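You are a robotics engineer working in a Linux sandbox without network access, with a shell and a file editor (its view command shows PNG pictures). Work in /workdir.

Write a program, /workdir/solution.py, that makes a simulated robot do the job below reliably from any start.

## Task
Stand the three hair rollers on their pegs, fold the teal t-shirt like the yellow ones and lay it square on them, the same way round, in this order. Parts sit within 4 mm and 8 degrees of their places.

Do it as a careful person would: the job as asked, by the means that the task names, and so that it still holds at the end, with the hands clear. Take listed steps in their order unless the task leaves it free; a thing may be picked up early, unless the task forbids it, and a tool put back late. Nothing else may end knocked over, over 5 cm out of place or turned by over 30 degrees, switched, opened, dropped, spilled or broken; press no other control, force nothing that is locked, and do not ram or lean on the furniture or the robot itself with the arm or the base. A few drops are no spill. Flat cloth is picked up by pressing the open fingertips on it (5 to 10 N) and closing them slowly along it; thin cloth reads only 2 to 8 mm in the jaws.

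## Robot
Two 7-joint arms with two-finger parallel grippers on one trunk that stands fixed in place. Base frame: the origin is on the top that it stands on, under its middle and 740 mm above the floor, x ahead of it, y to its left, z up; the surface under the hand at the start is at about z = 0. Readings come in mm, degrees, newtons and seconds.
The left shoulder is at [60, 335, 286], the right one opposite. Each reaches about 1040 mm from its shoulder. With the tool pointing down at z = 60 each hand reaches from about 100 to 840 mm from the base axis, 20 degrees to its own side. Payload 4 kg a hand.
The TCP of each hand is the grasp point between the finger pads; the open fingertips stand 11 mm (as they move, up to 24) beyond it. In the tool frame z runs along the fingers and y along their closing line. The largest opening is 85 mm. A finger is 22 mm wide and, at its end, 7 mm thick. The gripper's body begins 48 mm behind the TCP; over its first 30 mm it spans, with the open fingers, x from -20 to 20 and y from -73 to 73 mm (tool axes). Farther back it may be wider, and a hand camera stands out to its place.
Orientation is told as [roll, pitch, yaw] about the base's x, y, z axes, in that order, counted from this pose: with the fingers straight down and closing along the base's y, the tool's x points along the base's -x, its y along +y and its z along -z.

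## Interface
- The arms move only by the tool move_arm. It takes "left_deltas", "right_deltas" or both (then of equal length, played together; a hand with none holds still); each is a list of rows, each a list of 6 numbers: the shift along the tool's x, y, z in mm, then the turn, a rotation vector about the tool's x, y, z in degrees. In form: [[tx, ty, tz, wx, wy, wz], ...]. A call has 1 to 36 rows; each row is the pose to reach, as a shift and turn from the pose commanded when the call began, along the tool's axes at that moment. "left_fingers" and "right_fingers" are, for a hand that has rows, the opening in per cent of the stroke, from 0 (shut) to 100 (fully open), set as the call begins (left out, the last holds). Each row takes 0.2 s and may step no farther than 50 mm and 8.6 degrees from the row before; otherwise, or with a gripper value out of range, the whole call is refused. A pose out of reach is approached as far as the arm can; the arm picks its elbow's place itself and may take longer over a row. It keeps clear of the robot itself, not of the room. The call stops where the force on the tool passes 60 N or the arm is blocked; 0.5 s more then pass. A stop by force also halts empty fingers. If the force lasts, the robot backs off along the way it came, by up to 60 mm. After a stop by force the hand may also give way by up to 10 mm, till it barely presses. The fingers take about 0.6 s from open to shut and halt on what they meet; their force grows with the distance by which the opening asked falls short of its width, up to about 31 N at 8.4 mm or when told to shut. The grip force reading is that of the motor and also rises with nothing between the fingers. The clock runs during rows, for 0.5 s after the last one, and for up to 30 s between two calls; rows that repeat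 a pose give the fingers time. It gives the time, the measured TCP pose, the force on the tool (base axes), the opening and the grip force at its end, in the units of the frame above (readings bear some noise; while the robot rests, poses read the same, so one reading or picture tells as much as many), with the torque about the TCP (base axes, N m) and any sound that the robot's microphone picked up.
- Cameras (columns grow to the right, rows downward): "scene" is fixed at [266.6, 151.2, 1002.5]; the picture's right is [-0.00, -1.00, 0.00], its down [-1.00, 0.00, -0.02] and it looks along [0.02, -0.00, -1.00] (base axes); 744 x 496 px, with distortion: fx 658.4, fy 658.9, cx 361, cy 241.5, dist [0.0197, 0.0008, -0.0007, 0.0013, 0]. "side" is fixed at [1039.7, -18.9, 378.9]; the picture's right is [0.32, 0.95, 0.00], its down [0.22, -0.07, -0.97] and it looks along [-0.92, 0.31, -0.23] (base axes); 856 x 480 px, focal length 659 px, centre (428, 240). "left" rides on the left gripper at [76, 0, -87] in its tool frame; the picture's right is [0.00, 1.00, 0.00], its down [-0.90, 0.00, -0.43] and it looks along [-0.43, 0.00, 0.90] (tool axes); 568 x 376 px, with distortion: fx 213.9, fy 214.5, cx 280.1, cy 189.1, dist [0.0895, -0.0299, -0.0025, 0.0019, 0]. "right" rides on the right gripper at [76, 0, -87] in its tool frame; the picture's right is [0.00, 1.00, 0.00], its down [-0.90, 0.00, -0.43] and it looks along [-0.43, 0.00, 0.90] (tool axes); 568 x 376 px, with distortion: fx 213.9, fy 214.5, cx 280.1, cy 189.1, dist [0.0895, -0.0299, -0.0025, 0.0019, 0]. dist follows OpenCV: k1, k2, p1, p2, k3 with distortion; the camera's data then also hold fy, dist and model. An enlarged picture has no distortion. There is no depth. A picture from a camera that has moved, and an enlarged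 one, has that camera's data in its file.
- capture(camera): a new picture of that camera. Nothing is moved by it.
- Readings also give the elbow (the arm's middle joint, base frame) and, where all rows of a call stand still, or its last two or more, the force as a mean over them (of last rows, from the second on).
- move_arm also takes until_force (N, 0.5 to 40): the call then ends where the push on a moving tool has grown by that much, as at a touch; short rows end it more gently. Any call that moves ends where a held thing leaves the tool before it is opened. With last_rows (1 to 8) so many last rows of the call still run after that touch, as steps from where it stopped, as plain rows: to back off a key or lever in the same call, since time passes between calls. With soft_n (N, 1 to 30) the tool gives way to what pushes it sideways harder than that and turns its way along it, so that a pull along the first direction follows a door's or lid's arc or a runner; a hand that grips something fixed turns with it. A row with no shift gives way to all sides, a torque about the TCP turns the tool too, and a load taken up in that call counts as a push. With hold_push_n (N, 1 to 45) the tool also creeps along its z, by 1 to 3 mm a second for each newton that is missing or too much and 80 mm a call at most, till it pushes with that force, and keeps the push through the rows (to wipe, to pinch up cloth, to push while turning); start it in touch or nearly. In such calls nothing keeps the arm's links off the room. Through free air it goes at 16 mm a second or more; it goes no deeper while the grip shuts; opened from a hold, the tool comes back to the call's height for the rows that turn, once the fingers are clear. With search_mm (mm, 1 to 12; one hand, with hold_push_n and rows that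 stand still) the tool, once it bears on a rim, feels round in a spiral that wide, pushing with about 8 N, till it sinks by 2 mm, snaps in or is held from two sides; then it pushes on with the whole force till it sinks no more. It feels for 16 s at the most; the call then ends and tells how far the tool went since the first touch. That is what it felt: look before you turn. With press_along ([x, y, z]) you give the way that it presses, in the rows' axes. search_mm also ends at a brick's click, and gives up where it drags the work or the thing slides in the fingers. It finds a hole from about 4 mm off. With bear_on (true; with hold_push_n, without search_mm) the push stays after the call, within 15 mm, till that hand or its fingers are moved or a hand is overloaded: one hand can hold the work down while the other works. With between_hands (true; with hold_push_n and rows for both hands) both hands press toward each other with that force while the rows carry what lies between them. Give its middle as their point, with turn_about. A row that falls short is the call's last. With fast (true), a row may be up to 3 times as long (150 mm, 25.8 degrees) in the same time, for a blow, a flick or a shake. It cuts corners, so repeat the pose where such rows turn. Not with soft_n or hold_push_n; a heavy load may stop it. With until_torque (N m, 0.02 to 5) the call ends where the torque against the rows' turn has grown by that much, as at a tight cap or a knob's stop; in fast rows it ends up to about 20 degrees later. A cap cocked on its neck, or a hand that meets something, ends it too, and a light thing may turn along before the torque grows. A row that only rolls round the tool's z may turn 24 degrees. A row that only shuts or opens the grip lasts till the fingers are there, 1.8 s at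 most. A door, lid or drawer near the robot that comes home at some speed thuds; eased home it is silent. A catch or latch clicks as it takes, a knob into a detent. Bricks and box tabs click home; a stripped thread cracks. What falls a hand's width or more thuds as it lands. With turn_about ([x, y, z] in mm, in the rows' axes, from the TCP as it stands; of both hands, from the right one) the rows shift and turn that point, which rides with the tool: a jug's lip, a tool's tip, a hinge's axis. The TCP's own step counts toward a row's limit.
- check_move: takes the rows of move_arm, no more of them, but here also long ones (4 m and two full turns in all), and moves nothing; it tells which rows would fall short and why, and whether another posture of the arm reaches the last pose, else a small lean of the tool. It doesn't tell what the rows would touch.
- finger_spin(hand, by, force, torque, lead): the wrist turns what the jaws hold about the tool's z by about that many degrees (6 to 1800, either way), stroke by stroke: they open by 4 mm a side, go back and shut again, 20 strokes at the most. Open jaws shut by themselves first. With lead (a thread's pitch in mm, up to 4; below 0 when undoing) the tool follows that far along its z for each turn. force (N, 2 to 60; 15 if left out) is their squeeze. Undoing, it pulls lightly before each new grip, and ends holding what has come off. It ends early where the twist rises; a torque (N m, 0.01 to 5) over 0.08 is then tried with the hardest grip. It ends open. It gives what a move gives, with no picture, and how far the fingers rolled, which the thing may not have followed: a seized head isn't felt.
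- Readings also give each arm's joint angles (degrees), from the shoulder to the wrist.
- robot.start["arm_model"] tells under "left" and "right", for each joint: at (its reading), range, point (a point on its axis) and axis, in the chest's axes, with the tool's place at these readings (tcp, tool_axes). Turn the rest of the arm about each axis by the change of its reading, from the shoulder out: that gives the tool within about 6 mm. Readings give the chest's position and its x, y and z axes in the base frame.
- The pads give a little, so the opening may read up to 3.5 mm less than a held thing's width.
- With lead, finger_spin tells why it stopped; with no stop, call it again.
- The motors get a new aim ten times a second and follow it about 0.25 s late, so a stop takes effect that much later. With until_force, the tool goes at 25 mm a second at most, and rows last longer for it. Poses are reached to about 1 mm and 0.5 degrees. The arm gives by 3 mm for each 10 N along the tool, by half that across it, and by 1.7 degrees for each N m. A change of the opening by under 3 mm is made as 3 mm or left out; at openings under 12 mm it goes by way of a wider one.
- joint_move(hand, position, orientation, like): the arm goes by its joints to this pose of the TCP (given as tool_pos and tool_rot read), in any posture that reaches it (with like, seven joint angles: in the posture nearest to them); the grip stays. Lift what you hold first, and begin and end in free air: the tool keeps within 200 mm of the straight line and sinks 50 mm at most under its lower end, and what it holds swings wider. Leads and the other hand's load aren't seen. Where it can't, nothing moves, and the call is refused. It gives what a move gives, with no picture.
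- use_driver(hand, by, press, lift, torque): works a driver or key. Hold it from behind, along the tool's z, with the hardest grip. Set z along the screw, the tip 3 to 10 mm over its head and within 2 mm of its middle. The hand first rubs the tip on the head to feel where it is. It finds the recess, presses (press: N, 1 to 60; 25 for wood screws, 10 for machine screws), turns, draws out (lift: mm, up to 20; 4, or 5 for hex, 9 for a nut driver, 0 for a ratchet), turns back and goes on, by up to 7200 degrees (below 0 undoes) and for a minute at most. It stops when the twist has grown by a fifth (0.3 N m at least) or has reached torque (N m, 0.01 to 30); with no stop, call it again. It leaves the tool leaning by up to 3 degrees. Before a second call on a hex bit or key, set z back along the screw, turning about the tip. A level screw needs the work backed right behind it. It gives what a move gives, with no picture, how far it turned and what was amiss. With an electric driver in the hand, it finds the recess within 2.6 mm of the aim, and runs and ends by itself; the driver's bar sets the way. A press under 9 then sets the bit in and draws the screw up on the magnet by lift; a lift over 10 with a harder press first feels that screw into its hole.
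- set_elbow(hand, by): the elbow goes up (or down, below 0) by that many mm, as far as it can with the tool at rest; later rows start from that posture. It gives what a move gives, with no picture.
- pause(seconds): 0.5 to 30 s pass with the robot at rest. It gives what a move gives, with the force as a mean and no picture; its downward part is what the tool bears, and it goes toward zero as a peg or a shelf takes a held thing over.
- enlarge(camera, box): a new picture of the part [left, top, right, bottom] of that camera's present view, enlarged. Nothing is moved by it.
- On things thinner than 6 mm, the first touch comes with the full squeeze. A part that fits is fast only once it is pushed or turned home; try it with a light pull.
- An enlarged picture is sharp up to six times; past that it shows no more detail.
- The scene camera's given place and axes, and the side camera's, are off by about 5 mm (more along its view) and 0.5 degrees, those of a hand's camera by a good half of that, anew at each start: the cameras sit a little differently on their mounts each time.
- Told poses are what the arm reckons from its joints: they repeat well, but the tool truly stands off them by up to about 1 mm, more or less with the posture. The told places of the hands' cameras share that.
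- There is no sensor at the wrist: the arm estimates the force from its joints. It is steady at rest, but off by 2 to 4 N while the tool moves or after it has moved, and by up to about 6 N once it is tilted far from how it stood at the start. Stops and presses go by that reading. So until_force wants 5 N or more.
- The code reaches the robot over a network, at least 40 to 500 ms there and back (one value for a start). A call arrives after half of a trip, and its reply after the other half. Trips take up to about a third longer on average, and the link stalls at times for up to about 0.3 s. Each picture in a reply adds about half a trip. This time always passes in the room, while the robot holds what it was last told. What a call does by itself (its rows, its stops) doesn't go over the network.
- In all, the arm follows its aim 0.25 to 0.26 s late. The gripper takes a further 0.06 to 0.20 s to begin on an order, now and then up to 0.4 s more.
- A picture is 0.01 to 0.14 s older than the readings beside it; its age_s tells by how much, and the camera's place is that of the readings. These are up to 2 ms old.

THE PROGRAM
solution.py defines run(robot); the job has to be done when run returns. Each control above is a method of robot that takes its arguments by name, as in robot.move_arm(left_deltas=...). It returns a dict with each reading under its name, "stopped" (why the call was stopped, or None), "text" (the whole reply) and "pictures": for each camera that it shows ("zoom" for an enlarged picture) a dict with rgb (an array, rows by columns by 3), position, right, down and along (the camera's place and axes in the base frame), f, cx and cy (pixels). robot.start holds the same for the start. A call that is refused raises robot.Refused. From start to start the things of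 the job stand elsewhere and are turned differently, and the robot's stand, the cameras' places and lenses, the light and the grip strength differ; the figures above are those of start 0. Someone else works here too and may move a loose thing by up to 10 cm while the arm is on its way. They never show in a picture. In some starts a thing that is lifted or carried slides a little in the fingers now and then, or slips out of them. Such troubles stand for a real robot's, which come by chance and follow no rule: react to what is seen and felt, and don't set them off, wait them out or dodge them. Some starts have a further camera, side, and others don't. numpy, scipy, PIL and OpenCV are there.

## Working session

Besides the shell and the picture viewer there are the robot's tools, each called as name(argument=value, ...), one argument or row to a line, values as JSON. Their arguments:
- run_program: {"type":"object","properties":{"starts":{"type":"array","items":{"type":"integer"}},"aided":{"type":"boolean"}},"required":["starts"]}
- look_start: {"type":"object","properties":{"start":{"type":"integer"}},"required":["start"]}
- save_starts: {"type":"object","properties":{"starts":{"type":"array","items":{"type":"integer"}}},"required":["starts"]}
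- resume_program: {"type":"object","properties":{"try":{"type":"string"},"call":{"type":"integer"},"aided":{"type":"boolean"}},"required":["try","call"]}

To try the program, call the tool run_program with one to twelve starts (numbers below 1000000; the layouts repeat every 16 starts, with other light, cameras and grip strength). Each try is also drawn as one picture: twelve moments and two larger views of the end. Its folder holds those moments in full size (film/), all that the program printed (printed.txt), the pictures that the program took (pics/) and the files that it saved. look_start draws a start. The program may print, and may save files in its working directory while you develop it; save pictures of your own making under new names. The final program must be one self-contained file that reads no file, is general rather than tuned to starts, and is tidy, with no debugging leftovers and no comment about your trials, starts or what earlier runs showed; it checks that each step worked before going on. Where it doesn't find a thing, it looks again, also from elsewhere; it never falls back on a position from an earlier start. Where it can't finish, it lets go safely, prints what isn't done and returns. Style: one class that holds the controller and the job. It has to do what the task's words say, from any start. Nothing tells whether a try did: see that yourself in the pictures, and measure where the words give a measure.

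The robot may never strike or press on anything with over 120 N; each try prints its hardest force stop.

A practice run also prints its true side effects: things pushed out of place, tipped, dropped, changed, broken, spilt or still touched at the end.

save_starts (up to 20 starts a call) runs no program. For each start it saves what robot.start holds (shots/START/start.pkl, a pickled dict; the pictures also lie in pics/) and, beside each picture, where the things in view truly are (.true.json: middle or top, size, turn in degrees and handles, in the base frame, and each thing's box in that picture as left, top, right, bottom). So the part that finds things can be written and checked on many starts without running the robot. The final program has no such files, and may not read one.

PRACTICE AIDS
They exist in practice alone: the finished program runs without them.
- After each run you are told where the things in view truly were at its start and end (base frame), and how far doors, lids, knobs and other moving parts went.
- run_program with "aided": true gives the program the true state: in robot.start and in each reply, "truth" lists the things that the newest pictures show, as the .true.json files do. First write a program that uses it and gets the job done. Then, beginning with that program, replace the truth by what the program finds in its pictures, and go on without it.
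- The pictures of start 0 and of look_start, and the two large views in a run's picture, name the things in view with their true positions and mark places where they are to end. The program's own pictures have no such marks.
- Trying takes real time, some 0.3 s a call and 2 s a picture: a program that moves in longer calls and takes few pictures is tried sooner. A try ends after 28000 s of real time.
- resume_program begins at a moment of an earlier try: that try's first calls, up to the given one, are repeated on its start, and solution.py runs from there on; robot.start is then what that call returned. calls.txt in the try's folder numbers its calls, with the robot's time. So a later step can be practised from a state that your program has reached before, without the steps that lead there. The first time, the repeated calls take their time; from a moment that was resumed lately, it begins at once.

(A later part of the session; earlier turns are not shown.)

run_program(
  starts=[32,33,34,35,36,37,38,39,56,41,45,47],
  aided=true,
)

```text
start 32: the program ran to its end; ended at 380 s after 190 calls; force stops 0; side effects: none; picture: runs/025_start32/film.png
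truly, at the start (base frame, mm): roller stand middle [284.0, 369.0, 39.0], turned 103.0 degrees; hair roller middle [413.0, 363.0, 39.0], turned 103.0 degrees; hair roller middle [429.0, 440.0, 39.0], turned 103.0 degrees; hair roller middle [484.0, 393.0, 39.0], turned 103.0 degrees; teal t-shirt middle [335.0, 81.0, 35.0], its own corners (two of the hem, then the upper outer ends) [[360.0, 21.0, 1.0], [313.0, 72.0, 1.0], [347.0, 187.0, 2.0], [375.0, 105.0, 1.0]], the middle of its top edge [356.0, 96.0, 78.0], 17% lying open; folded yellow t-shirt middle [375.0, -175.0, 39.0], turned 73.0 degrees; folded yellow t-shirt middle [365.0, -175.0, 18.0], turned 70.0 degrees; linen board middle [369.0, -176.0, 4.0], turned 72.0 degrees; roller board middle [354.0, 386.0, 4.0], turned 103.0 degrees
truly, at the end (base frame, mm): roller stand middle [287.0, 357.0, 39.0], turned 102.0 degrees; hair roller middle [233.0, 346.0, 59.0], turned 115.0 degrees; hair roller middle [286.0, 357.0, 59.0], turned 88.0 degrees; hair roller middle [339.0, 368.0, 59.0], turned 105.0 degrees; teal t-shirt middle [378.0, -166.0, 65.0], its own corners (two of the hem, then the upper outer ends) [[251.0, -191.0, 50.0], [330.0, -87.0, 58.0], [314.0, -147.0, 57.0], [312.0, -120.0, 54.0]], the middle of its top edge [269.0, -103.0, 45.0], 29% lying open; folded yellow t-shirt middle [378.0, -176.0, 39.0], turned 72.0 degrees; folded yellow t-shirt middle [368.0, -176.0, 18.0], turned 70.0 degrees; linen board middle [369.0, -176.0, 4.0], turned 72.0 degrees; roller board middle [353.0, 375.0, 4.0], turned 103.0 degrees

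start 33: the program ran to its end; ended at 274 s after 155 calls; force stops 0; side effects: none; picture: runs/025_start33/film.png
truly, at the start (base frame, mm): roller stand middle [256.0, 392.0, 39.0], turned 95.0 degrees; hair roller middle [383.0, 367.0, 39.0], turned 95.0 degrees; hair roller middle [410.0, 441.0, 39.0], turned 95.0 degrees; hair roller middle [458.0, 387.0, 39.0], turned 95.0 degrees; teal t-shirt middle [318.0, 93.0, 36.0], its own corners (two of the hem, then the upper outer ends) [[391.0, 89.0, 3.0], [306.0, 72.0, 20.0], [303.0, 194.0, 1.0], [372.0, 16.0, 1.0]], the middle of its top edge [225.0, 141.0, 3.0], 16% lying open; roller board middle [328.0, 398.0, 4.0], turned 95.0 degrees; folded yellow t-shirt middle [334.0, -246.0, 39.0], turned 99.0 degrees; folded yellow t-shirt middle [322.0, -259.0, 18.0], turned 97.0 degrees
truly, at the end (base frame, mm): roller stand middle [256.0, 392.0, 39.0], turned 95.0 degrees; hair roller middle [203.0, 388.0, 59.0], turned 131.0 degrees; hair roller middle [256.0, 393.0, 59.0], turned 96.0 degrees; hair roller middle [309.0, 395.0, 59.0], turned 96.0 degrees; teal t-shirt middle [329.0, -242.0, 64.0], its own corners (two of the hem, then the upper outer ends) [[226.0, -343.0, 57.0], [240.0, -206.0, 68.0], [266.0, -244.0, 63.0], [263.0, -215.0, 72.0]], the middle of its top edge [207.0, -244.0, 50.0], 28% lying open; folded yellow t-shirt middle [334.0, -246.0, 39.0], turned 99.0 degrees; folded yellow t-shirt middle [322.0, -259.0, 18.0], turned 97.0 degrees; linen board middle [329.0, -250.0, 4.0], turned 98.0 degrees; roller board middle [328.0, 398.0, 4.0], turned 95.0 degrees

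start 34: the program ran to its end; ended at 252 s after 155 calls; force stops 0; side effects: none; picture: runs/025_start34/film.png
truly, at the start (base frame, mm): roller stand middle [238.0, 374.0, 39.0], turned 110.0 degrees; hair roller middle [366.0, 383.0, 39.0], turned 110.0 degrees; hair roller middle [373.0, 461.0, 39.0], turned 110.0 degrees; hair roller middle [433.0, 421.0, 39.0], turned 110.0 degrees; teal t-shirt middle [318.0, 93.0, 36.0], its own corners (two of the hem, then the upper outer ends) [[391.0, 89.0, 3.0], [306.0, 72.0, 20.0], [303.0, 194.0, 1.0], [372.0, 16.0, 1.0]], the middle of its top edge [225.0, 141.0, 3.0], 16% lying open; roller board middle [305.0, 398.0, 4.0], turned 110.0 degrees; folded yellow t-shirt middle [380.0, -248.0, 39.0], turned 102.0 degrees; folded yellow t-shirt middle [370.0, -261.0, 18.0], turned 100.0 degrees; linen board middle [376.0, -252.0, 4.0], turned 101.0 degrees
truly, at the end (base frame, mm): roller stand middle [238.0, 374.0, 39.0], turned 110.0 degrees; hair roller middle [187.0, 356.0, 59.0], turned 120.0 degrees; hair roller middle [238.0, 373.0, 59.0], turned 97.0 degrees; hair roller middle [289.0, 391.0, 59.0], turned 111.0 degrees; teal t-shirt middle [380.0, -238.0, 64.0], its own corners (two of the hem, then the upper outer ends) [[269.0, -315.0, 46.0], [290.0, -180.0, 61.0], [318.0, -227.0, 61.0], [326.0, -211.0, 72.0]], the middle of its top edge [265.0, -258.0, 52.0], 27% lying open; folded yellow t-shirt middle [382.0, -248.0, 39.0], turned 102.0 degrees; folded yellow t-shirt middle [371.0, -261.0, 18.0], turned 100.0 degrees; linen board middle [376.0, -252.0, 4.0], turned 101.0 degrees; roller board middle [305.0, 398.0, 4.0], turned 110.0 degrees

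start 35: the program ran to its end; ended at 376 s after 192 calls; force stops 0; side effects: wrap tee is still touched; picture: runs/025_start35/film.png
truly, at the start (base frame, mm): roller stand middle [297.0, 423.0, 39.0], turned 93.0 degrees; hair roller middle [423.0, 396.0, 39.0], turned 93.0 degrees; hair roller middle [452.0, 468.0, 39.0], turned 93.0 degrees; hair roller middle [498.0, 413.0, 39.0], turned 93.0 degrees; teal t-shirt middle [309.0, 119.0, 35.0], its own corners (two of the hem, then the upper outer ends) [[284.0, 179.0, 1.0], [331.0, 128.0, 1.0], [297.0, 13.0, 2.0], [269.0, 94.0, 1.0]], the middle of its top edge [288.0, 104.0, 78.0], 17% lying open; roller board middle [369.0, 427.0, 4.0], turned 93.0 degrees; folded yellow t-shirt middle [337.0, -259.0, 39.0], turned 79.0 degrees
truly, at the end (base frame, mm): roller stand middle [297.0, 423.0, 39.0], turned 93.0 degrees; hair roller middle [243.0, 420.0, 59.0], turned 138.0 degrees; hair roller middle [298.0, 423.0, 59.0], turned 97.0 degrees; hair roller middle [352.0, 426.0, 59.0], turned 99.0 degrees; teal t-shirt middle [199.0, -226.0, 192.0], its own corners (two of the hem, then the upper outer ends) [[177.0, -284.0, 88.0], [229.0, -190.0, 58.0], [187.0, -264.0, 121.0], [198.0, -202.0, 124.0]], the middle of its top edge [175.0, -218.0, 78.0], 9% lying open; folded yellow t-shirt middle [337.0, -259.0, 39.0], turned 79.0 degrees; folded yellow t-shirt middle [327.0, -255.0, 18.0], turned 76.0 degrees; linen board middle [331.0, -260.0, 4.0], turned 78.0 degrees
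dev limit

start 36: the program ran to its end; ended at 386 s after 203 calls; force stops 0; side effects: none; picture: runs/025_start36/film.png
truly, at the start (base frame, mm): roller stand middle [258.0, 442.0, 39.0], turned 93.0 degrees; hair roller middle [383.0, 413.0, 39.0], turned 93.0 degrees; hair roller middle [413.0, 486.0, 39.0], turned 93.0 degrees; hair roller middle [458.0, 430.0, 39.0], turned 93.0 degrees; teal t-shirt middle [335.0, 81.0, 35.0], its own corners (two of the hem, then the upper outer ends) [[360.0, 21.0, 1.0], [313.0, 72.0, 1.0], [347.0, 187.0, 2.0], [375.0, 105.0, 1.0]], the middle of its top edge [356.0, 96.0, 78.0], 17% lying open; roller board middle [330.0, 446.0, 4.0], turned 93.0 degrees; folded yellow t-shirt middle [370.0, -210.0, 39.0], turned 107.0 degrees; folded yellow t-shirt middle [361.0, -223.0, 18.0], turned 105.0 degrees; linen board middle [366.0, -214.0, 4.0], turned 106.0 degrees
truly, at the end (base frame, mm): roller stand middle [258.0, 442.0, 39.0], turned 93.0 degrees; hair roller middle [204.0, 440.0, 59.0], turned 94.0 degrees; hair roller middle [311.0, 445.0, 59.0], turned 94.0 degrees; hair roller middle [257.0, 442.0, 59.0], turned 107.0 degrees; teal t-shirt middle [364.0, -199.0, 66.0], its own corners (two of the hem, then the upper outer ends) [[290.0, -303.0, 51.0], [283.0, -185.0, 61.0], [301.0, -208.0, 68.0], [287.0, -217.0, 65.0]], the middle of its top edge [238.0, -201.0, 49.0], 28% lying open; folded yellow t-shirt middle [370.0, -210.0, 39.0], turned 107.0 degrees; folded yellow t-shirt middle [361.0, -223.0, 18.0], turned 105.0 degrees; linen board middle [366.0, -214.0, 4.0], turned 106.0 degrees; roller board middle [330.0, 446.0, 4.0], turned 93.0 degrees
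dev limit

start 37: the program ran to its end; ended at 257 s after 155 calls; force stops 0; side effects: none; picture: runs/025_start37/film.png
truly, at the start (base frame, mm): roller stand middle [241.0, 437.0, 39.0], turned 80.0 degrees; hair roller middle [357.0, 382.0, 39.0], turned 80.0 degrees; hair roller middle [402.0, 446.0, 39.0], turned 80.0 degrees; hair roller middle [434.0, 382.0, 39.0], turned 80.0 degrees; teal t-shirt middle [309.0, 119.0, 35.0], its own corners (two of the hem, then the upper outer ends) [[284.0, 179.0, 1.0], [331.0, 128.0, 1.0], [297.0, 13.0, 2.0], [269.0, 94.0, 1.0]], the middle of its top edge [288.0, 104.0, 78.0], 17% lying open; roller board middle [312.0, 425.0, 4.0], turned 80.0 degrees; folded yellow t-shirt middle [323.0, -187.0, 39.0], turned 82.0 degrees; folded yellow t-shirt middle [314.0, -183.0, 18.0], turned 80.0 degrees
truly, at the end (base frame, mm): roller stand middle [241.0, 437.0, 39.0], turned 80.0 degrees; hair roller middle [188.0, 446.0, 59.0], turned 103.0 degrees; hair roller middle [242.0, 437.0, 59.0], turned 92.0 degrees; hair roller middle [293.0, 428.0, 59.0], turned 96.0 degrees; teal t-shirt middle [322.0, -185.0, 65.0], its own corners (two of the hem, then the upper outer ends) [[212.0, -224.0, 51.0], [236.0, -92.0, 55.0], [271.0, -179.0, 60.0], [265.0, -158.0, 76.0]], the middle of its top edge [210.0, -156.0, 51.0], 27% lying open; folded yellow t-shirt middle [324.0, -187.0, 39.0], turned 82.0 degrees; folded yellow t-shirt middle [314.0, -183.0, 18.0], turned 80.0 degrees; linen board middle [318.0, -189.0, 4.0], turned 81.0 degrees; roller board middle [312.0, 425.0, 4.0], turned 80.0 degrees

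start 38: the program ran to its end; ended at 397 s after 195 calls; force stops 0; side effects: none; picture: runs/025_start38/film.png
truly, at the start (base frame, mm): roller stand middle [252.0, 426.0, 39.0], turned 104.0 degrees; hair roller middle [381.0, 422.0, 39.0], turned 104.0 degrees; hair roller middle [396.0, 499.0, 39.0], turned 104.0 degrees; hair roller middle [452.0, 453.0, 39.0], turned 104.0 degrees; teal t-shirt middle [335.0, 81.0, 35.0], its own corners (two of the hem, then the upper outer ends) [[360.0, 21.0, 1.0], [313.0, 72.0, 1.0], [347.0, 187.0, 2.0], [375.0, 105.0, 1.0]], the middle of its top edge [356.0, 96.0, 78.0], 17% lying open; roller board middle [322.0, 444.0, 4.0], turned 104.0 degrees; folded yellow t-shirt middle [323.0, -186.0, 39.0], turned 67.0 degrees; folded yellow t-shirt middle [313.0, -190.0, 18.0], turned 64.0 degrees; linen board middle [317.0, -187.0, 4.0], turned 66.0 degrees
truly, at the end (base frame, mm): roller stand middle [252.0, 426.0, 39.0], turned 104.0 degrees; hair roller middle [199.0, 413.0, 59.0], turned 140.0 degrees; hair roller middle [251.0, 426.0, 59.0], turned 104.0 degrees; hair roller middle [305.0, 440.0, 59.0], turned 110.0 degrees; teal t-shirt middle [323.0, -180.0, 64.0], its own corners (two of the hem, then the upper outer ends) [[224.0, -189.0, 51.0], [280.0, -103.0, 55.0], [253.0, -177.0, 56.0], [255.0, -127.0, 53.0]], the middle of its top edge [220.0, -110.0, 48.0], 28% lying open; folded yellow t-shirt middle [323.0, -188.0, 39.0], turned 67.0 degrees; folded yellow t-shirt middle [314.0, -191.0, 18.0], turned 64.0 degrees; linen board middle [317.0, -187.0, 4.0], turned 66.0 degrees; roller board middle [322.0, 444.0, 4.0], turned 104.0 degrees

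start 39: the program ran to its end; ended at 375 s after 200 calls; force stops 1, the hardest at 60 N; side effects: wrap tee is still touched; picture: runs/025_start39/film.png
truly, at the start (base frame, mm): roller stand middle [276.0, 382.0, 39.0], turned 98.0 degrees; hair roller middle [404.0, 364.0, 39.0], turned 98.0 degrees; hair roller middle [427.0, 439.0, 39.0], turned 98.0 degrees; hair roller middle [477.0, 388.0, 39.0], turned 98.0 degrees; teal t-shirt middle [326.0, 107.0, 36.0], its own corners (two of the hem, then the upper outer ends) [[253.0, 111.0, 3.0], [338.0, 128.0, 20.0], [342.0, 6.0, 1.0], [272.0, 184.0, 1.0]], the middle of its top edge [419.0, 59.0, 3.0], 17% lying open; folded yellow t-shirt middle [377.0, -179.0, 39.0], turned 108.0 degrees; roller board middle [348.0, 392.0, 4.0], turned 98.0 degrees; folded yellow t-shirt middle [367.0, -192.0, 18.0], turned 105.0 degrees; linen board middle [372.0, -183.0, 4.0], turned 106.0 degrees
truly, at the end (base frame, mm): roller stand middle [276.0, 382.0, 39.0], turned 98.0 degrees; hair roller middle [224.0, 374.0, 59.0], turned 128.0 degrees; hair roller middle [276.0, 382.0, 59.0], turned 94.0 degrees; hair roller middle [330.0, 390.0, 59.0], turned 102.0 degrees; teal t-shirt middle [416.0, 287.0, 345.0], its own corners (two of the hem, then the upper outer ends) [[440.0, 247.0, 360.0], [427.0, 275.0, 666.0], [470.0, 300.0, 269.0], [493.0, 278.0, 118.0]], the middle of its top edge [331.0, 302.0, 175.0], 12% lying open; roller board middle [348.0, 392.0, 4.0], turned 98.0 degrees
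dev limit

start 56: the program ran to its end; ended at 142 s after 123 calls; force stops 0; side effects: none; picture: runs/025_start56/film.png
truly, at the start (base frame, mm): roller stand middle [241.0, -158.0, 39.0], turned -86.0 degrees; hair roller middle [115.0, -131.0, 39.0], turned -86.0 degrees; hair roller middle [87.0, -204.0, 39.0], turned -86.0 degrees; hair roller middle [40.0, -148.0, 39.0], turned -86.0 degrees; teal t-shirt middle [174.0, 143.0, 36.0], its own corners (two of the hem, then the upper outer ends) [[247.0, 139.0, 3.0], [162.0, 122.0, 20.0], [158.0, 244.0, 1.0], [228.0, 66.0, 1.0]], the middle of its top edge [81.0, 191.0, 3.0], 17% lying open; roller board middle [169.0, -162.0, 4.0], turned -86.0 degrees
truly, at the end (base frame, mm): roller stand middle [241.0, -157.0, 39.0], turned -86.0 degrees; hair roller middle [188.0, -160.0, 59.0], turned -109.0 degrees; hair roller middle [266.0, 16.0, 14.0], turned 112.0 degrees; hair roller middle [242.0, -157.0, 59.0], turned -136.0 degrees; teal t-shirt middle [174.0, 143.0, 36.0], its own corners (two of the hem, then the upper outer ends) [[247.0, 139.0, 3.0], [162.0, 122.0, 20.0], [158.0, 244.0, 1.0], [228.0, 66.0, 1.0]], the middle of its top edge [81.0, 191.0, 3.0], 17% lying open; roller board middle [169.0, -162.0, 4.0], turned -86.0 degrees
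not all hair rollers are on their pegs

start 41: the program ran to its end; ended at 374 s after 188 calls; force stops 0; side effects: wrap tee is still touched; picture: runs/025_start41/film.png
truly, at the start (base frame, mm): roller stand middle [239.0, 382.0, 39.0], turned 108.0 degrees; hair roller middle [368.0, 387.0, 39.0], turned 108.0 degrees; hair roller middle [377.0, 465.0, 39.0], turned 108.0 degrees; hair roller middle [436.0, 424.0, 39.0], turned 108.0 degrees; teal t-shirt middle [326.0, 107.0, 36.0], its own corners (two of the hem, then the upper outer ends) [[253.0, 111.0, 3.0], [338.0, 128.0, 20.0], [342.0, 6.0, 1.0], [272.0, 184.0, 1.0]], the middle of its top edge [419.0, 59.0, 3.0], 17% lying open; folded yellow t-shirt middle [333.0, -184.0, 39.0], turned 112.0 degrees; roller board middle [307.0, 404.0, 4.0], turned 108.0 degrees; folded yellow t-shirt middle [325.0, -195.0, 18.0], turned 109.0 degrees; linen board middle [329.0, -189.0, 4.0], turned 111.0 degrees
truly, at the end (base frame, mm): roller stand middle [239.0, 382.0, 39.0], turned 108.0 degrees; hair roller middle [187.0, 365.0, 59.0], turned 126.0 degrees; hair roller middle [239.0, 382.0, 59.0], turned 100.0 degrees; hair roller middle [291.0, 398.0, 59.0], turned 111.0 degrees; teal t-shirt middle [228.0, 111.0, 47.0], its own corners (two of the hem, then the upper outer ends) [[190.0, -151.0, 31.0], [327.0, -62.0, 10.0], [199.0, 301.0, 28.0], [316.0, 150.0, 1.0]], the middle of its top edge [217.0, 259.0, 173.0], 33% lying open; roller board middle [307.0, 404.0, 4.0], turned 108.0 degrees
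dev limit

start 45: the program ran to its end; ended at 291 s after 179 calls; force stops 0; side effects: none; picture: runs/025_start45/film.png
truly, at the start (base frame, mm): roller stand middle [292.0, 404.0, 39.0], turned 101.0 degrees; hair roller middle [420.0, 394.0, 39.0], turned 101.0 degrees; hair roller middle [439.0, 470.0, 39.0], turned 101.0 degrees; hair roller middle [492.0, 421.0, 39.0], turned 101.0 degrees; teal t-shirt middle [326.0, 107.0, 36.0], its own corners (two of the hem, then the upper outer ends) [[253.0, 111.0, 3.0], [338.0, 128.0, 20.0], [342.0, 6.0, 1.0], [272.0, 184.0, 1.0]], the middle of its top edge [419.0, 59.0, 3.0], 17% lying open; roller board middle [363.0, 418.0, 4.0], turned 101.0 degrees
truly, at the end (base frame, mm): roller stand middle [292.0, 404.0, 39.0], turned 101.0 degrees; hair roller middle [239.0, 394.0, 59.0], turned 131.0 degrees; hair roller middle [293.0, 405.0, 59.0], turned 98.0 degrees; hair roller middle [344.0, 414.0, 59.0], turned 105.0 degrees; teal t-shirt middle [330.0, -266.0, 65.0], its own corners (two of the hem, then the upper outer ends) [[251.0, -365.0, 51.0], [228.0, -269.0, 68.0], [299.0, -289.0, 61.0], [269.0, -233.0, 76.0]], the middle of its top edge [222.0, -317.0, 51.0], 27% lying open; folded yellow t-shirt middle [329.0, -271.0, 39.0], turned 118.0 degrees; folded yellow t-shirt middle [322.0, -279.0, 18.0], turned 116.0 degrees; linen board middle [325.0, -276.0, 4.0], turned 117.0 degrees; roller board middle [363.0, 418.0, 4.0], turned 101.0 degrees

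start 47: the program ran to its end; ended at 318 s after 156 calls; force stops 0; side effects: none; picture: runs/025_start47/film.png
truly, at the start (base frame, mm): roller stand middle [282.0, 418.0, 39.0], turned 88.0 degrees; hair roller middle [405.0, 379.0, 39.0], turned 88.0 degrees; hair roller middle [441.0, 448.0, 39.0], turned 88.0 degrees; hair roller middle [481.0, 389.0, 39.0], turned 88.0 degrees; teal t-shirt middle [309.0, 119.0, 35.0], its own corners (two of the hem, then the upper outer ends) [[284.0, 179.0, 1.0], [331.0, 128.0, 1.0], [297.0, 13.0, 2.0], [269.0, 94.0, 1.0]], the middle of its top edge [288.0, 104.0, 78.0], 17% lying open; roller board middle [354.0, 416.0, 4.0], turned 88.0 degrees; folded yellow t-shirt middle [337.0, -268.0, 39.0], turned 118.0 degrees; folded yellow t-shirt middle [331.0, -277.0, 18.0], turned 116.0 degrees; linen board middle [334.0, -273.0, 4.0], turned 117.0 degrees
truly, at the end (base frame, mm): roller stand middle [282.0, 418.0, 39.0], turned 88.0 degrees; hair roller middle [229.0, 421.0, 59.0], turned 87.0 degrees; hair roller middle [283.0, 419.0, 59.0], turned 93.0 degrees; hair roller middle [336.0, 416.0, 59.0], turned 97.0 degrees; teal t-shirt middle [333.0, -261.0, 66.0], its own corners (two of the hem, then the upper outer ends) [[266.0, -360.0, 51.0], [242.0, -256.0, 71.0], [291.0, -311.0, 66.0], [255.0, -273.0, 73.0]], the middle of its top edge [219.0, -293.0, 51.0], 27% lying open; folded yellow t-shirt middle [337.0, -268.0, 39.0], turned 118.0 degrees; folded yellow t-shirt middle [331.0, -277.0, 18.0], turned 116.0 degrees; linen board middle [334.0, -273.0, 4.0], turned 117.0 degrees; roller board middle [354.0, 416.0, 4.0], turned 88.0 degrees
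```

```bash
cd /workdir; python3 dev/brief.py 025; cat dev/final.py; python3 dev/final.py 025
```

```text
s32(L0) ROLLERS 116|reset|v2 11.4/14.0/391|560|l=hem1(33)r=slv1(26)|v5 tr 4.3/10.8|422|v6 2.6/5.9/367|0.4B-3|349|v7 3.2/5.2/427|5.0F3|362|v8 2.5/4.5/434|0.2B-1|400|v9 2.4/1.6/438|5.8F-6|422|4.3F-4|v10 STRIP w172 l464 cr12 off6 fr4.3|final [[-97.4, -117.0], [120.3, 113.0]] 4.53|END t=379
s33(L1) ROLLERS 77|v2 11.1/14.0/391|560|l=hem1(36)r=slv1(19)|v5 tr 2.5/11.2|422|v6 2.2/2.1/440|1.2B-6|405|v7 2.5/1.4/454|5.5F-3|435|4.2F-6|v8 STRIP w178 l470 cr8 off0 fr4.2|final [[-108.9, -122.1], [106.0, 109.4]] 5.23|END t=273
s34(L2) ROLLERS 70|v2 11.2/14.0/391|560|l=hem1(40)r=slv1(22)|v5 tr 2.3/10.6|397|v6 2.7/2.5/435|0.3B-7|401|v7 3.5/2.2/445|5.8F-7|428|5.0F-3|v8 STRIP w182 l459 cr5 off3 fr5.0|final [[-101.1, -117.5], [115.7, 112.8]] 4.67|END t=251
s35(L3) ROLLERS 74|v2 12.3/12.6/340|516|l=slv2(19)r=hem2(19)|v5 tr 11.0/5.4|542|l=slv1(17)r=hem1(26)|v7 tr 9.5/3.7|493|l=hem2(94)r=slv2(25)|560|l=hem2(34)r=slv2(28)|v11 tr 2.1/11.0|422|v12 2.2/1.2/446|5.1F-8|425|reset|4.1F-1|v13 STRIP w179 l463 cr10 off15 fr4.1|FAILED dev limit t=376
s36(L4) ROLLERS 84|v3 11.3/14.0/391|560|l=hem1(28)r=slv1(30)|v6 tr 4.2/10.4|422|v7 3.7/1.8/431|0.6B-4|412|v8 3.3/1.5/443|5.8F-22|420|3.2F-8|v9 STRIP w182 l455 cr10 off18 fr3.2|371|v10 2.8/1.3/444|1.4B5|413|v11 2.6/1.4/440|5.0F-15|418|3.7F-20|v12 STRIP w180 l459 cr7 off6 fr3.7|FAILED dev limit t=386
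s37(L5) ROLLERS 70|v2 12.3/12.7/340|560|l=hem1(33)r=slv1(30)|v5 tr 2.6/11.0|422|v6 2.7/1.3/455|1.8B-4|428|v7 2.6/1.7/451|5.4F-15|432|4.6F-1|v8 STRIP w190 l471 cr8 off12 fr4.6|final [[-109.1, -118.8], [102.2, 111.8]] 3.92|END t=257
s38(L6) ROLLERS 80|reset|v2 11.4/14.0/394|560|l=hem1(28)r=slv1(30)|v5 tr 6.4/11.8|551|l=hem2(22)r=neck(135)|v7 tr 6.7/10.4|522|l=neck(21)r=hem1(34)|v9 tr 12.0/6.7|560|l=hem2(26)r=slv2(30)|v11 tr 4.6/11.0|422|v12 2.5/1.5/437|5.4F-11|419|4.1F-3|v13 STRIP w178 l462 cr8 off15 fr4.1|final [[-103.5, -118.0], [112.9, 112.6]] 5.26|END t=396
s39(L7) ROLLERS 72|reset|v2 14.0/14.0/440|550|l=slv2(21)r=hem2(38)|v5 tr 9.5/5.9|560|l=hem1(32)r=slv1(81)|v7 tr 6.9/12.1|530|l=hem2(38)r=slv2(108)|v9 tr 10.0/9.2|524|l=neck(50)r=hem1(27)|v11 tr 10.8/6.3|STOP#161|LOST the shirt slipped out t=293|560|l=slv2(72)r=hem2(26)|v14 tr 11.0/6.2|532|l=neck(76)r=hem1(28)|v16 tr 10.4/6.1|FAILED dev limit t=375
s41(L9) ROLLERS 73|reset|v2 14.0/14.0/440|544|l=slv2(25)r=hem2(44)|v5 tr 8.2/5.4|553|l=hem1(22)r=slv1(129)|v7 tr 8.7/7.5|539|l=hem2(31)r=slv2(122)|v9 tr 6.9/11.8|539|l=hem1(26)r=slv1(109)|v11 tr 6.2/10.6|498|l=neck(37)r=hem2(70)|508|l=neck(16)r=hem1(19)|FAILED dev limit t=374
s45(L13) ROLLERS 66|v3 14.0/14.0/440|560|l=slv2(35)r=hem2(27)|v6 tr 11.6/2.8|560|l=hem1(31)r=slv1(24)|v8 tr 4.3/11.2|422|v9 3.2/1.5/434|2.2B-1|409|reset|v10 2.6/1.5/451|5.3F-3|434|4.1F-0|v11 STRIP w181 l459 cr8 off3 fr4.1|final [[-97.6, -122.2], [96.2, 113.4]] 5.29|END t=290
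s47(L15) reset|ROLLERS 98|v2 12.3/12.5/339|560|l=hem1(31)r=slv1(31)|v5 tr 3.1/11.8|422|v6 2.7/1.2/447|0.9B-0|421|v7 2.8/1.7/449|5.4F-12|426|4.4F-4|v8 STRIP w178 l465 cr8 off12 fr4.4|final [[-96.6, -114.9], [104.7, 111.8]] 5.37|END t=316
s56(L8) reset|REACH#35|REACH#37|REACH#38|REACH#55|REACH#57|REACH#59|REACH#64|REACH#68|REACH#70|REACH#72|REACH#77|REACH#79|REACH#81|REACH#86|REACH#88|REACH#90|REACH#95|REACH#97|REACH#99|REACH#104|REACH#106|REACH#108|REACH#113|REACH#115|REACH#117|REACH#122|FAILED not all hair rollers are on their pegs t=142
import sys,glob,pickle,cv2,numpy as np,re,json
sys.path.insert(0,'/workdir/dev')
from core import *
def pile_of(s):
    best=None
    for f in glob.glob(f'/workdir/shots/{s%16}/pics/*.true.json'):
        t=json.load(open(f))
        for x in (t if isinstance(t,list) else t.get('things',t)):
            if 'yellow' in x['name'] and x['centre'][2]>35: best=x
    return np.array([*best['centre'][:2],best['yaw']-90])
ims=[]
for d in sorted(glob.glob(f'/workdir/runs/{sys.argv[1]}_start*/end.pkl'),key=lambda d:int(re.findall(r'start(\d+)',d)[0])):
    s=re.findall(r'start(\d+)',d)[0]
    if len(sys.argv)>2 and s not in sys.argv[2].split(','): continue
    p=pickle.load(open(d,'rb')); fr=pile_of(int(s))
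    if abs(fr[2])>90: fr[2]-=180
    st=np.arange(170,-170,-1.0)
    rgb,seen=top_view(p,68,place(fr,*np.meshgrid(st,st)),hand=False)
    c=chroma(rgb); m=ndimage.binary_fill_holes(largest((c[...,0]<-0.2)&seen))
    u=st[np.nonzero(m)[1]]; v=st[np.nonzero(m)[0]]
    print(s,'u',np.percentile(u,[0,2,98,100]).round(),'v',np.percentile(v,[0,2,98,100]).round(),'fill %.2f'%(m.sum()/np.ptp(u)/np.ptp(v)))
    im=rgb[...,::-1].astype(np.float32)
    im=np.ascontiguousarray(np.clip(im*135/np.percentile(im[...,1][m],80),0,255).astype(np.uint8))
    cv2.rectangle(im,(170-107,170-122),(170+107,170+122),(0,0,255),1); cv2.line(im,(170,300),(170,320),(0,0,255),1)
    cv2.putText(im,'s'+s,(3,14),0,0.5,(255,255,255),1); ims.append(im)
while len(ims)%4: ims.append(ims[0]*0)
cv2.imwrite('/tmp/b.png',np.vstack([np.hstack(ims[i:i+4]) for i in range(0,len(ims),4)]))
32 u [-96. -86. 116. 132.] v [-125. -109.  109.  122.] fill 0.82
33 u [-110.  -98.  103.  113.] v [-137. -119.  103.  111.] fill 0.85
34 u [-100.  -91.  113.  126.] v [-125. -106.  114.  124.] fill 0.84
37 u [-112.  -99.   98.  108.] v [-125. -112.  107.  115.] fill 0.88
38 u [-102.  -90.  110.  124.] v [-125. -111.  111.  118.] fill 0.85
45 u [-101.  -91.   92.  101.] v [-127. -108.  113.  121.] fill 0.87
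47 u [-98. -87. 102. 111.] v [-118. -105.  113.  120.] fill 0.89
```

View /tmp/b.png

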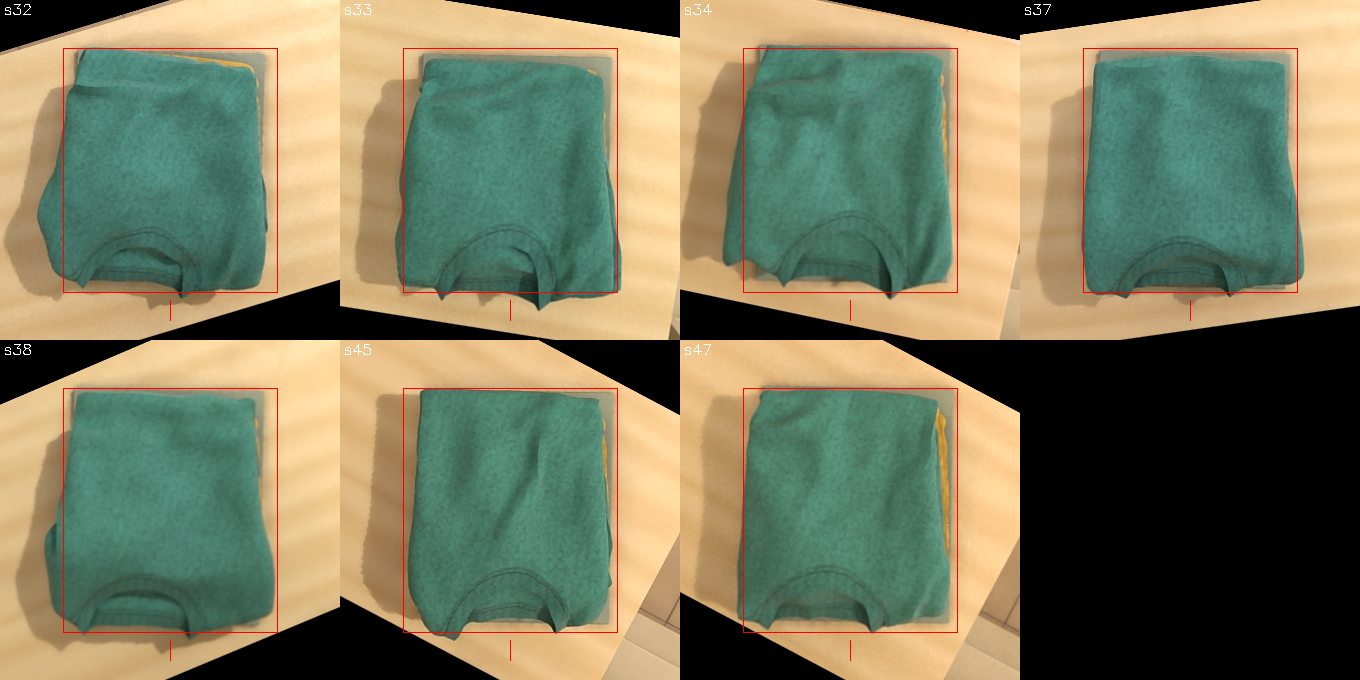

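```bash
cd /workdir; cat dev/sheet.py dev/sides.py; python3 dev/sheet.py 025 3,4,5,6,7,8,9,10,11,12 39,41 0.6 5
```

```text
import sys,glob,cv2,numpy as np,os
# sheet.py RUN views(comma or 'all' or negative) [starts] [scale] [cols]
run=sys.argv[1]; views=sys.argv[2]; starts=sys.argv[3].split(',') if len(sys.argv)>3 and sys.argv[3]!='-' else None
sc=float(sys.argv[4]) if len(sys.argv)>4 else 0.8; cols=int(sys.argv[5]) if len(sys.argv)>5 else 4
ims=[]
for d in sorted(glob.glob(f'/workdir/runs/{run}_*start*'),key=lambda d:int(''.join(c for c in d.split('start')[1].split('_')[0] if c.isdigit()))):
    s=d.split('start')[1].split('_')[0]
    if starts and s not in starts: continue
    fs=sorted(glob.glob(d+'/v[0-9]*.png'))
    if views!='all':
        sel=[]
        for v in views.split(','):
            if ':' in v: a,b=v.split(':'); sel+=fs[int(a)-1 if int(a)>0 else int(a):int(b) if b else None]
            else:
                i=int(v)-1 if int(v)>0 else int(v); sel.append(fs[i] if -len(fs)<=i<len(fs) else None)
        fs=sel
    for f in fs:
        im=cv2.imread(f) if f else np.zeros((460,660,3),np.uint8)
        if im.shape[:2]==(460,660): im=im[100:410,150:600] if int(s)%16!=8 else im[40:350,40:490]
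        else: im=cv2.resize(im,(450,310))
        im=np.clip(im*(130/max(np.percentile(im[...,1],85),40)),0,255).astype(np.uint8)
        im=cv2.resize(im,None,fx=sc,fy=sc,interpolation=cv2.INTER_AREA if sc<1 else cv2.INTER_CUBIC)
        cv2.putText(im,f's{s} {os.path.basename(f)[:-4] if f else ""}',(3,14),0,0.5,(255,255,255),1); ims.append(im)
while len(ims)%cols: ims.append(ims[0]*0)
cv2.imwrite('/tmp/a.png',np.vstack([np.hstack(ims[i:i+cols]) for i in range(0,len(ims),cols)]))
import sys,glob,cv2,numpy as np
# sides.py RUN s:i,i,.. s:i ...  (i = index of side picture, from 1)
ims=[]
for a in sys.argv[2:]:
    s,idx=a.split(':'); fs=sorted(glob.glob(f'/workdir/runs/{sys.argv[1]}_start{s}/pics/*side*.png'))
    for i in idx.split(','):
        if abs(int(i))>=len(fs): continue
        im=cv2.imread(fs[int(i)])[40:480,0:560].astype(np.float32)
        im=cv2.resize(np.clip(im*170/np.percentile(im[...,1],85),0,255).astype(np.uint8),(380,298),interpolation=cv2.INTER_AREA)
        cv2.putText(im,f's{s} {fs[int(i)].split("/")[-1][:3]}',(3,14),0,0.5,(0,0,255),1); ims.append(im)
while len(ims)%4: ims.append(ims[0]*0)
cv2.imwrite('/tmp/a.png',np.vstack([np.hstack(ims[i:i+4]) for i in range(0,len(ims),4)]))
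```

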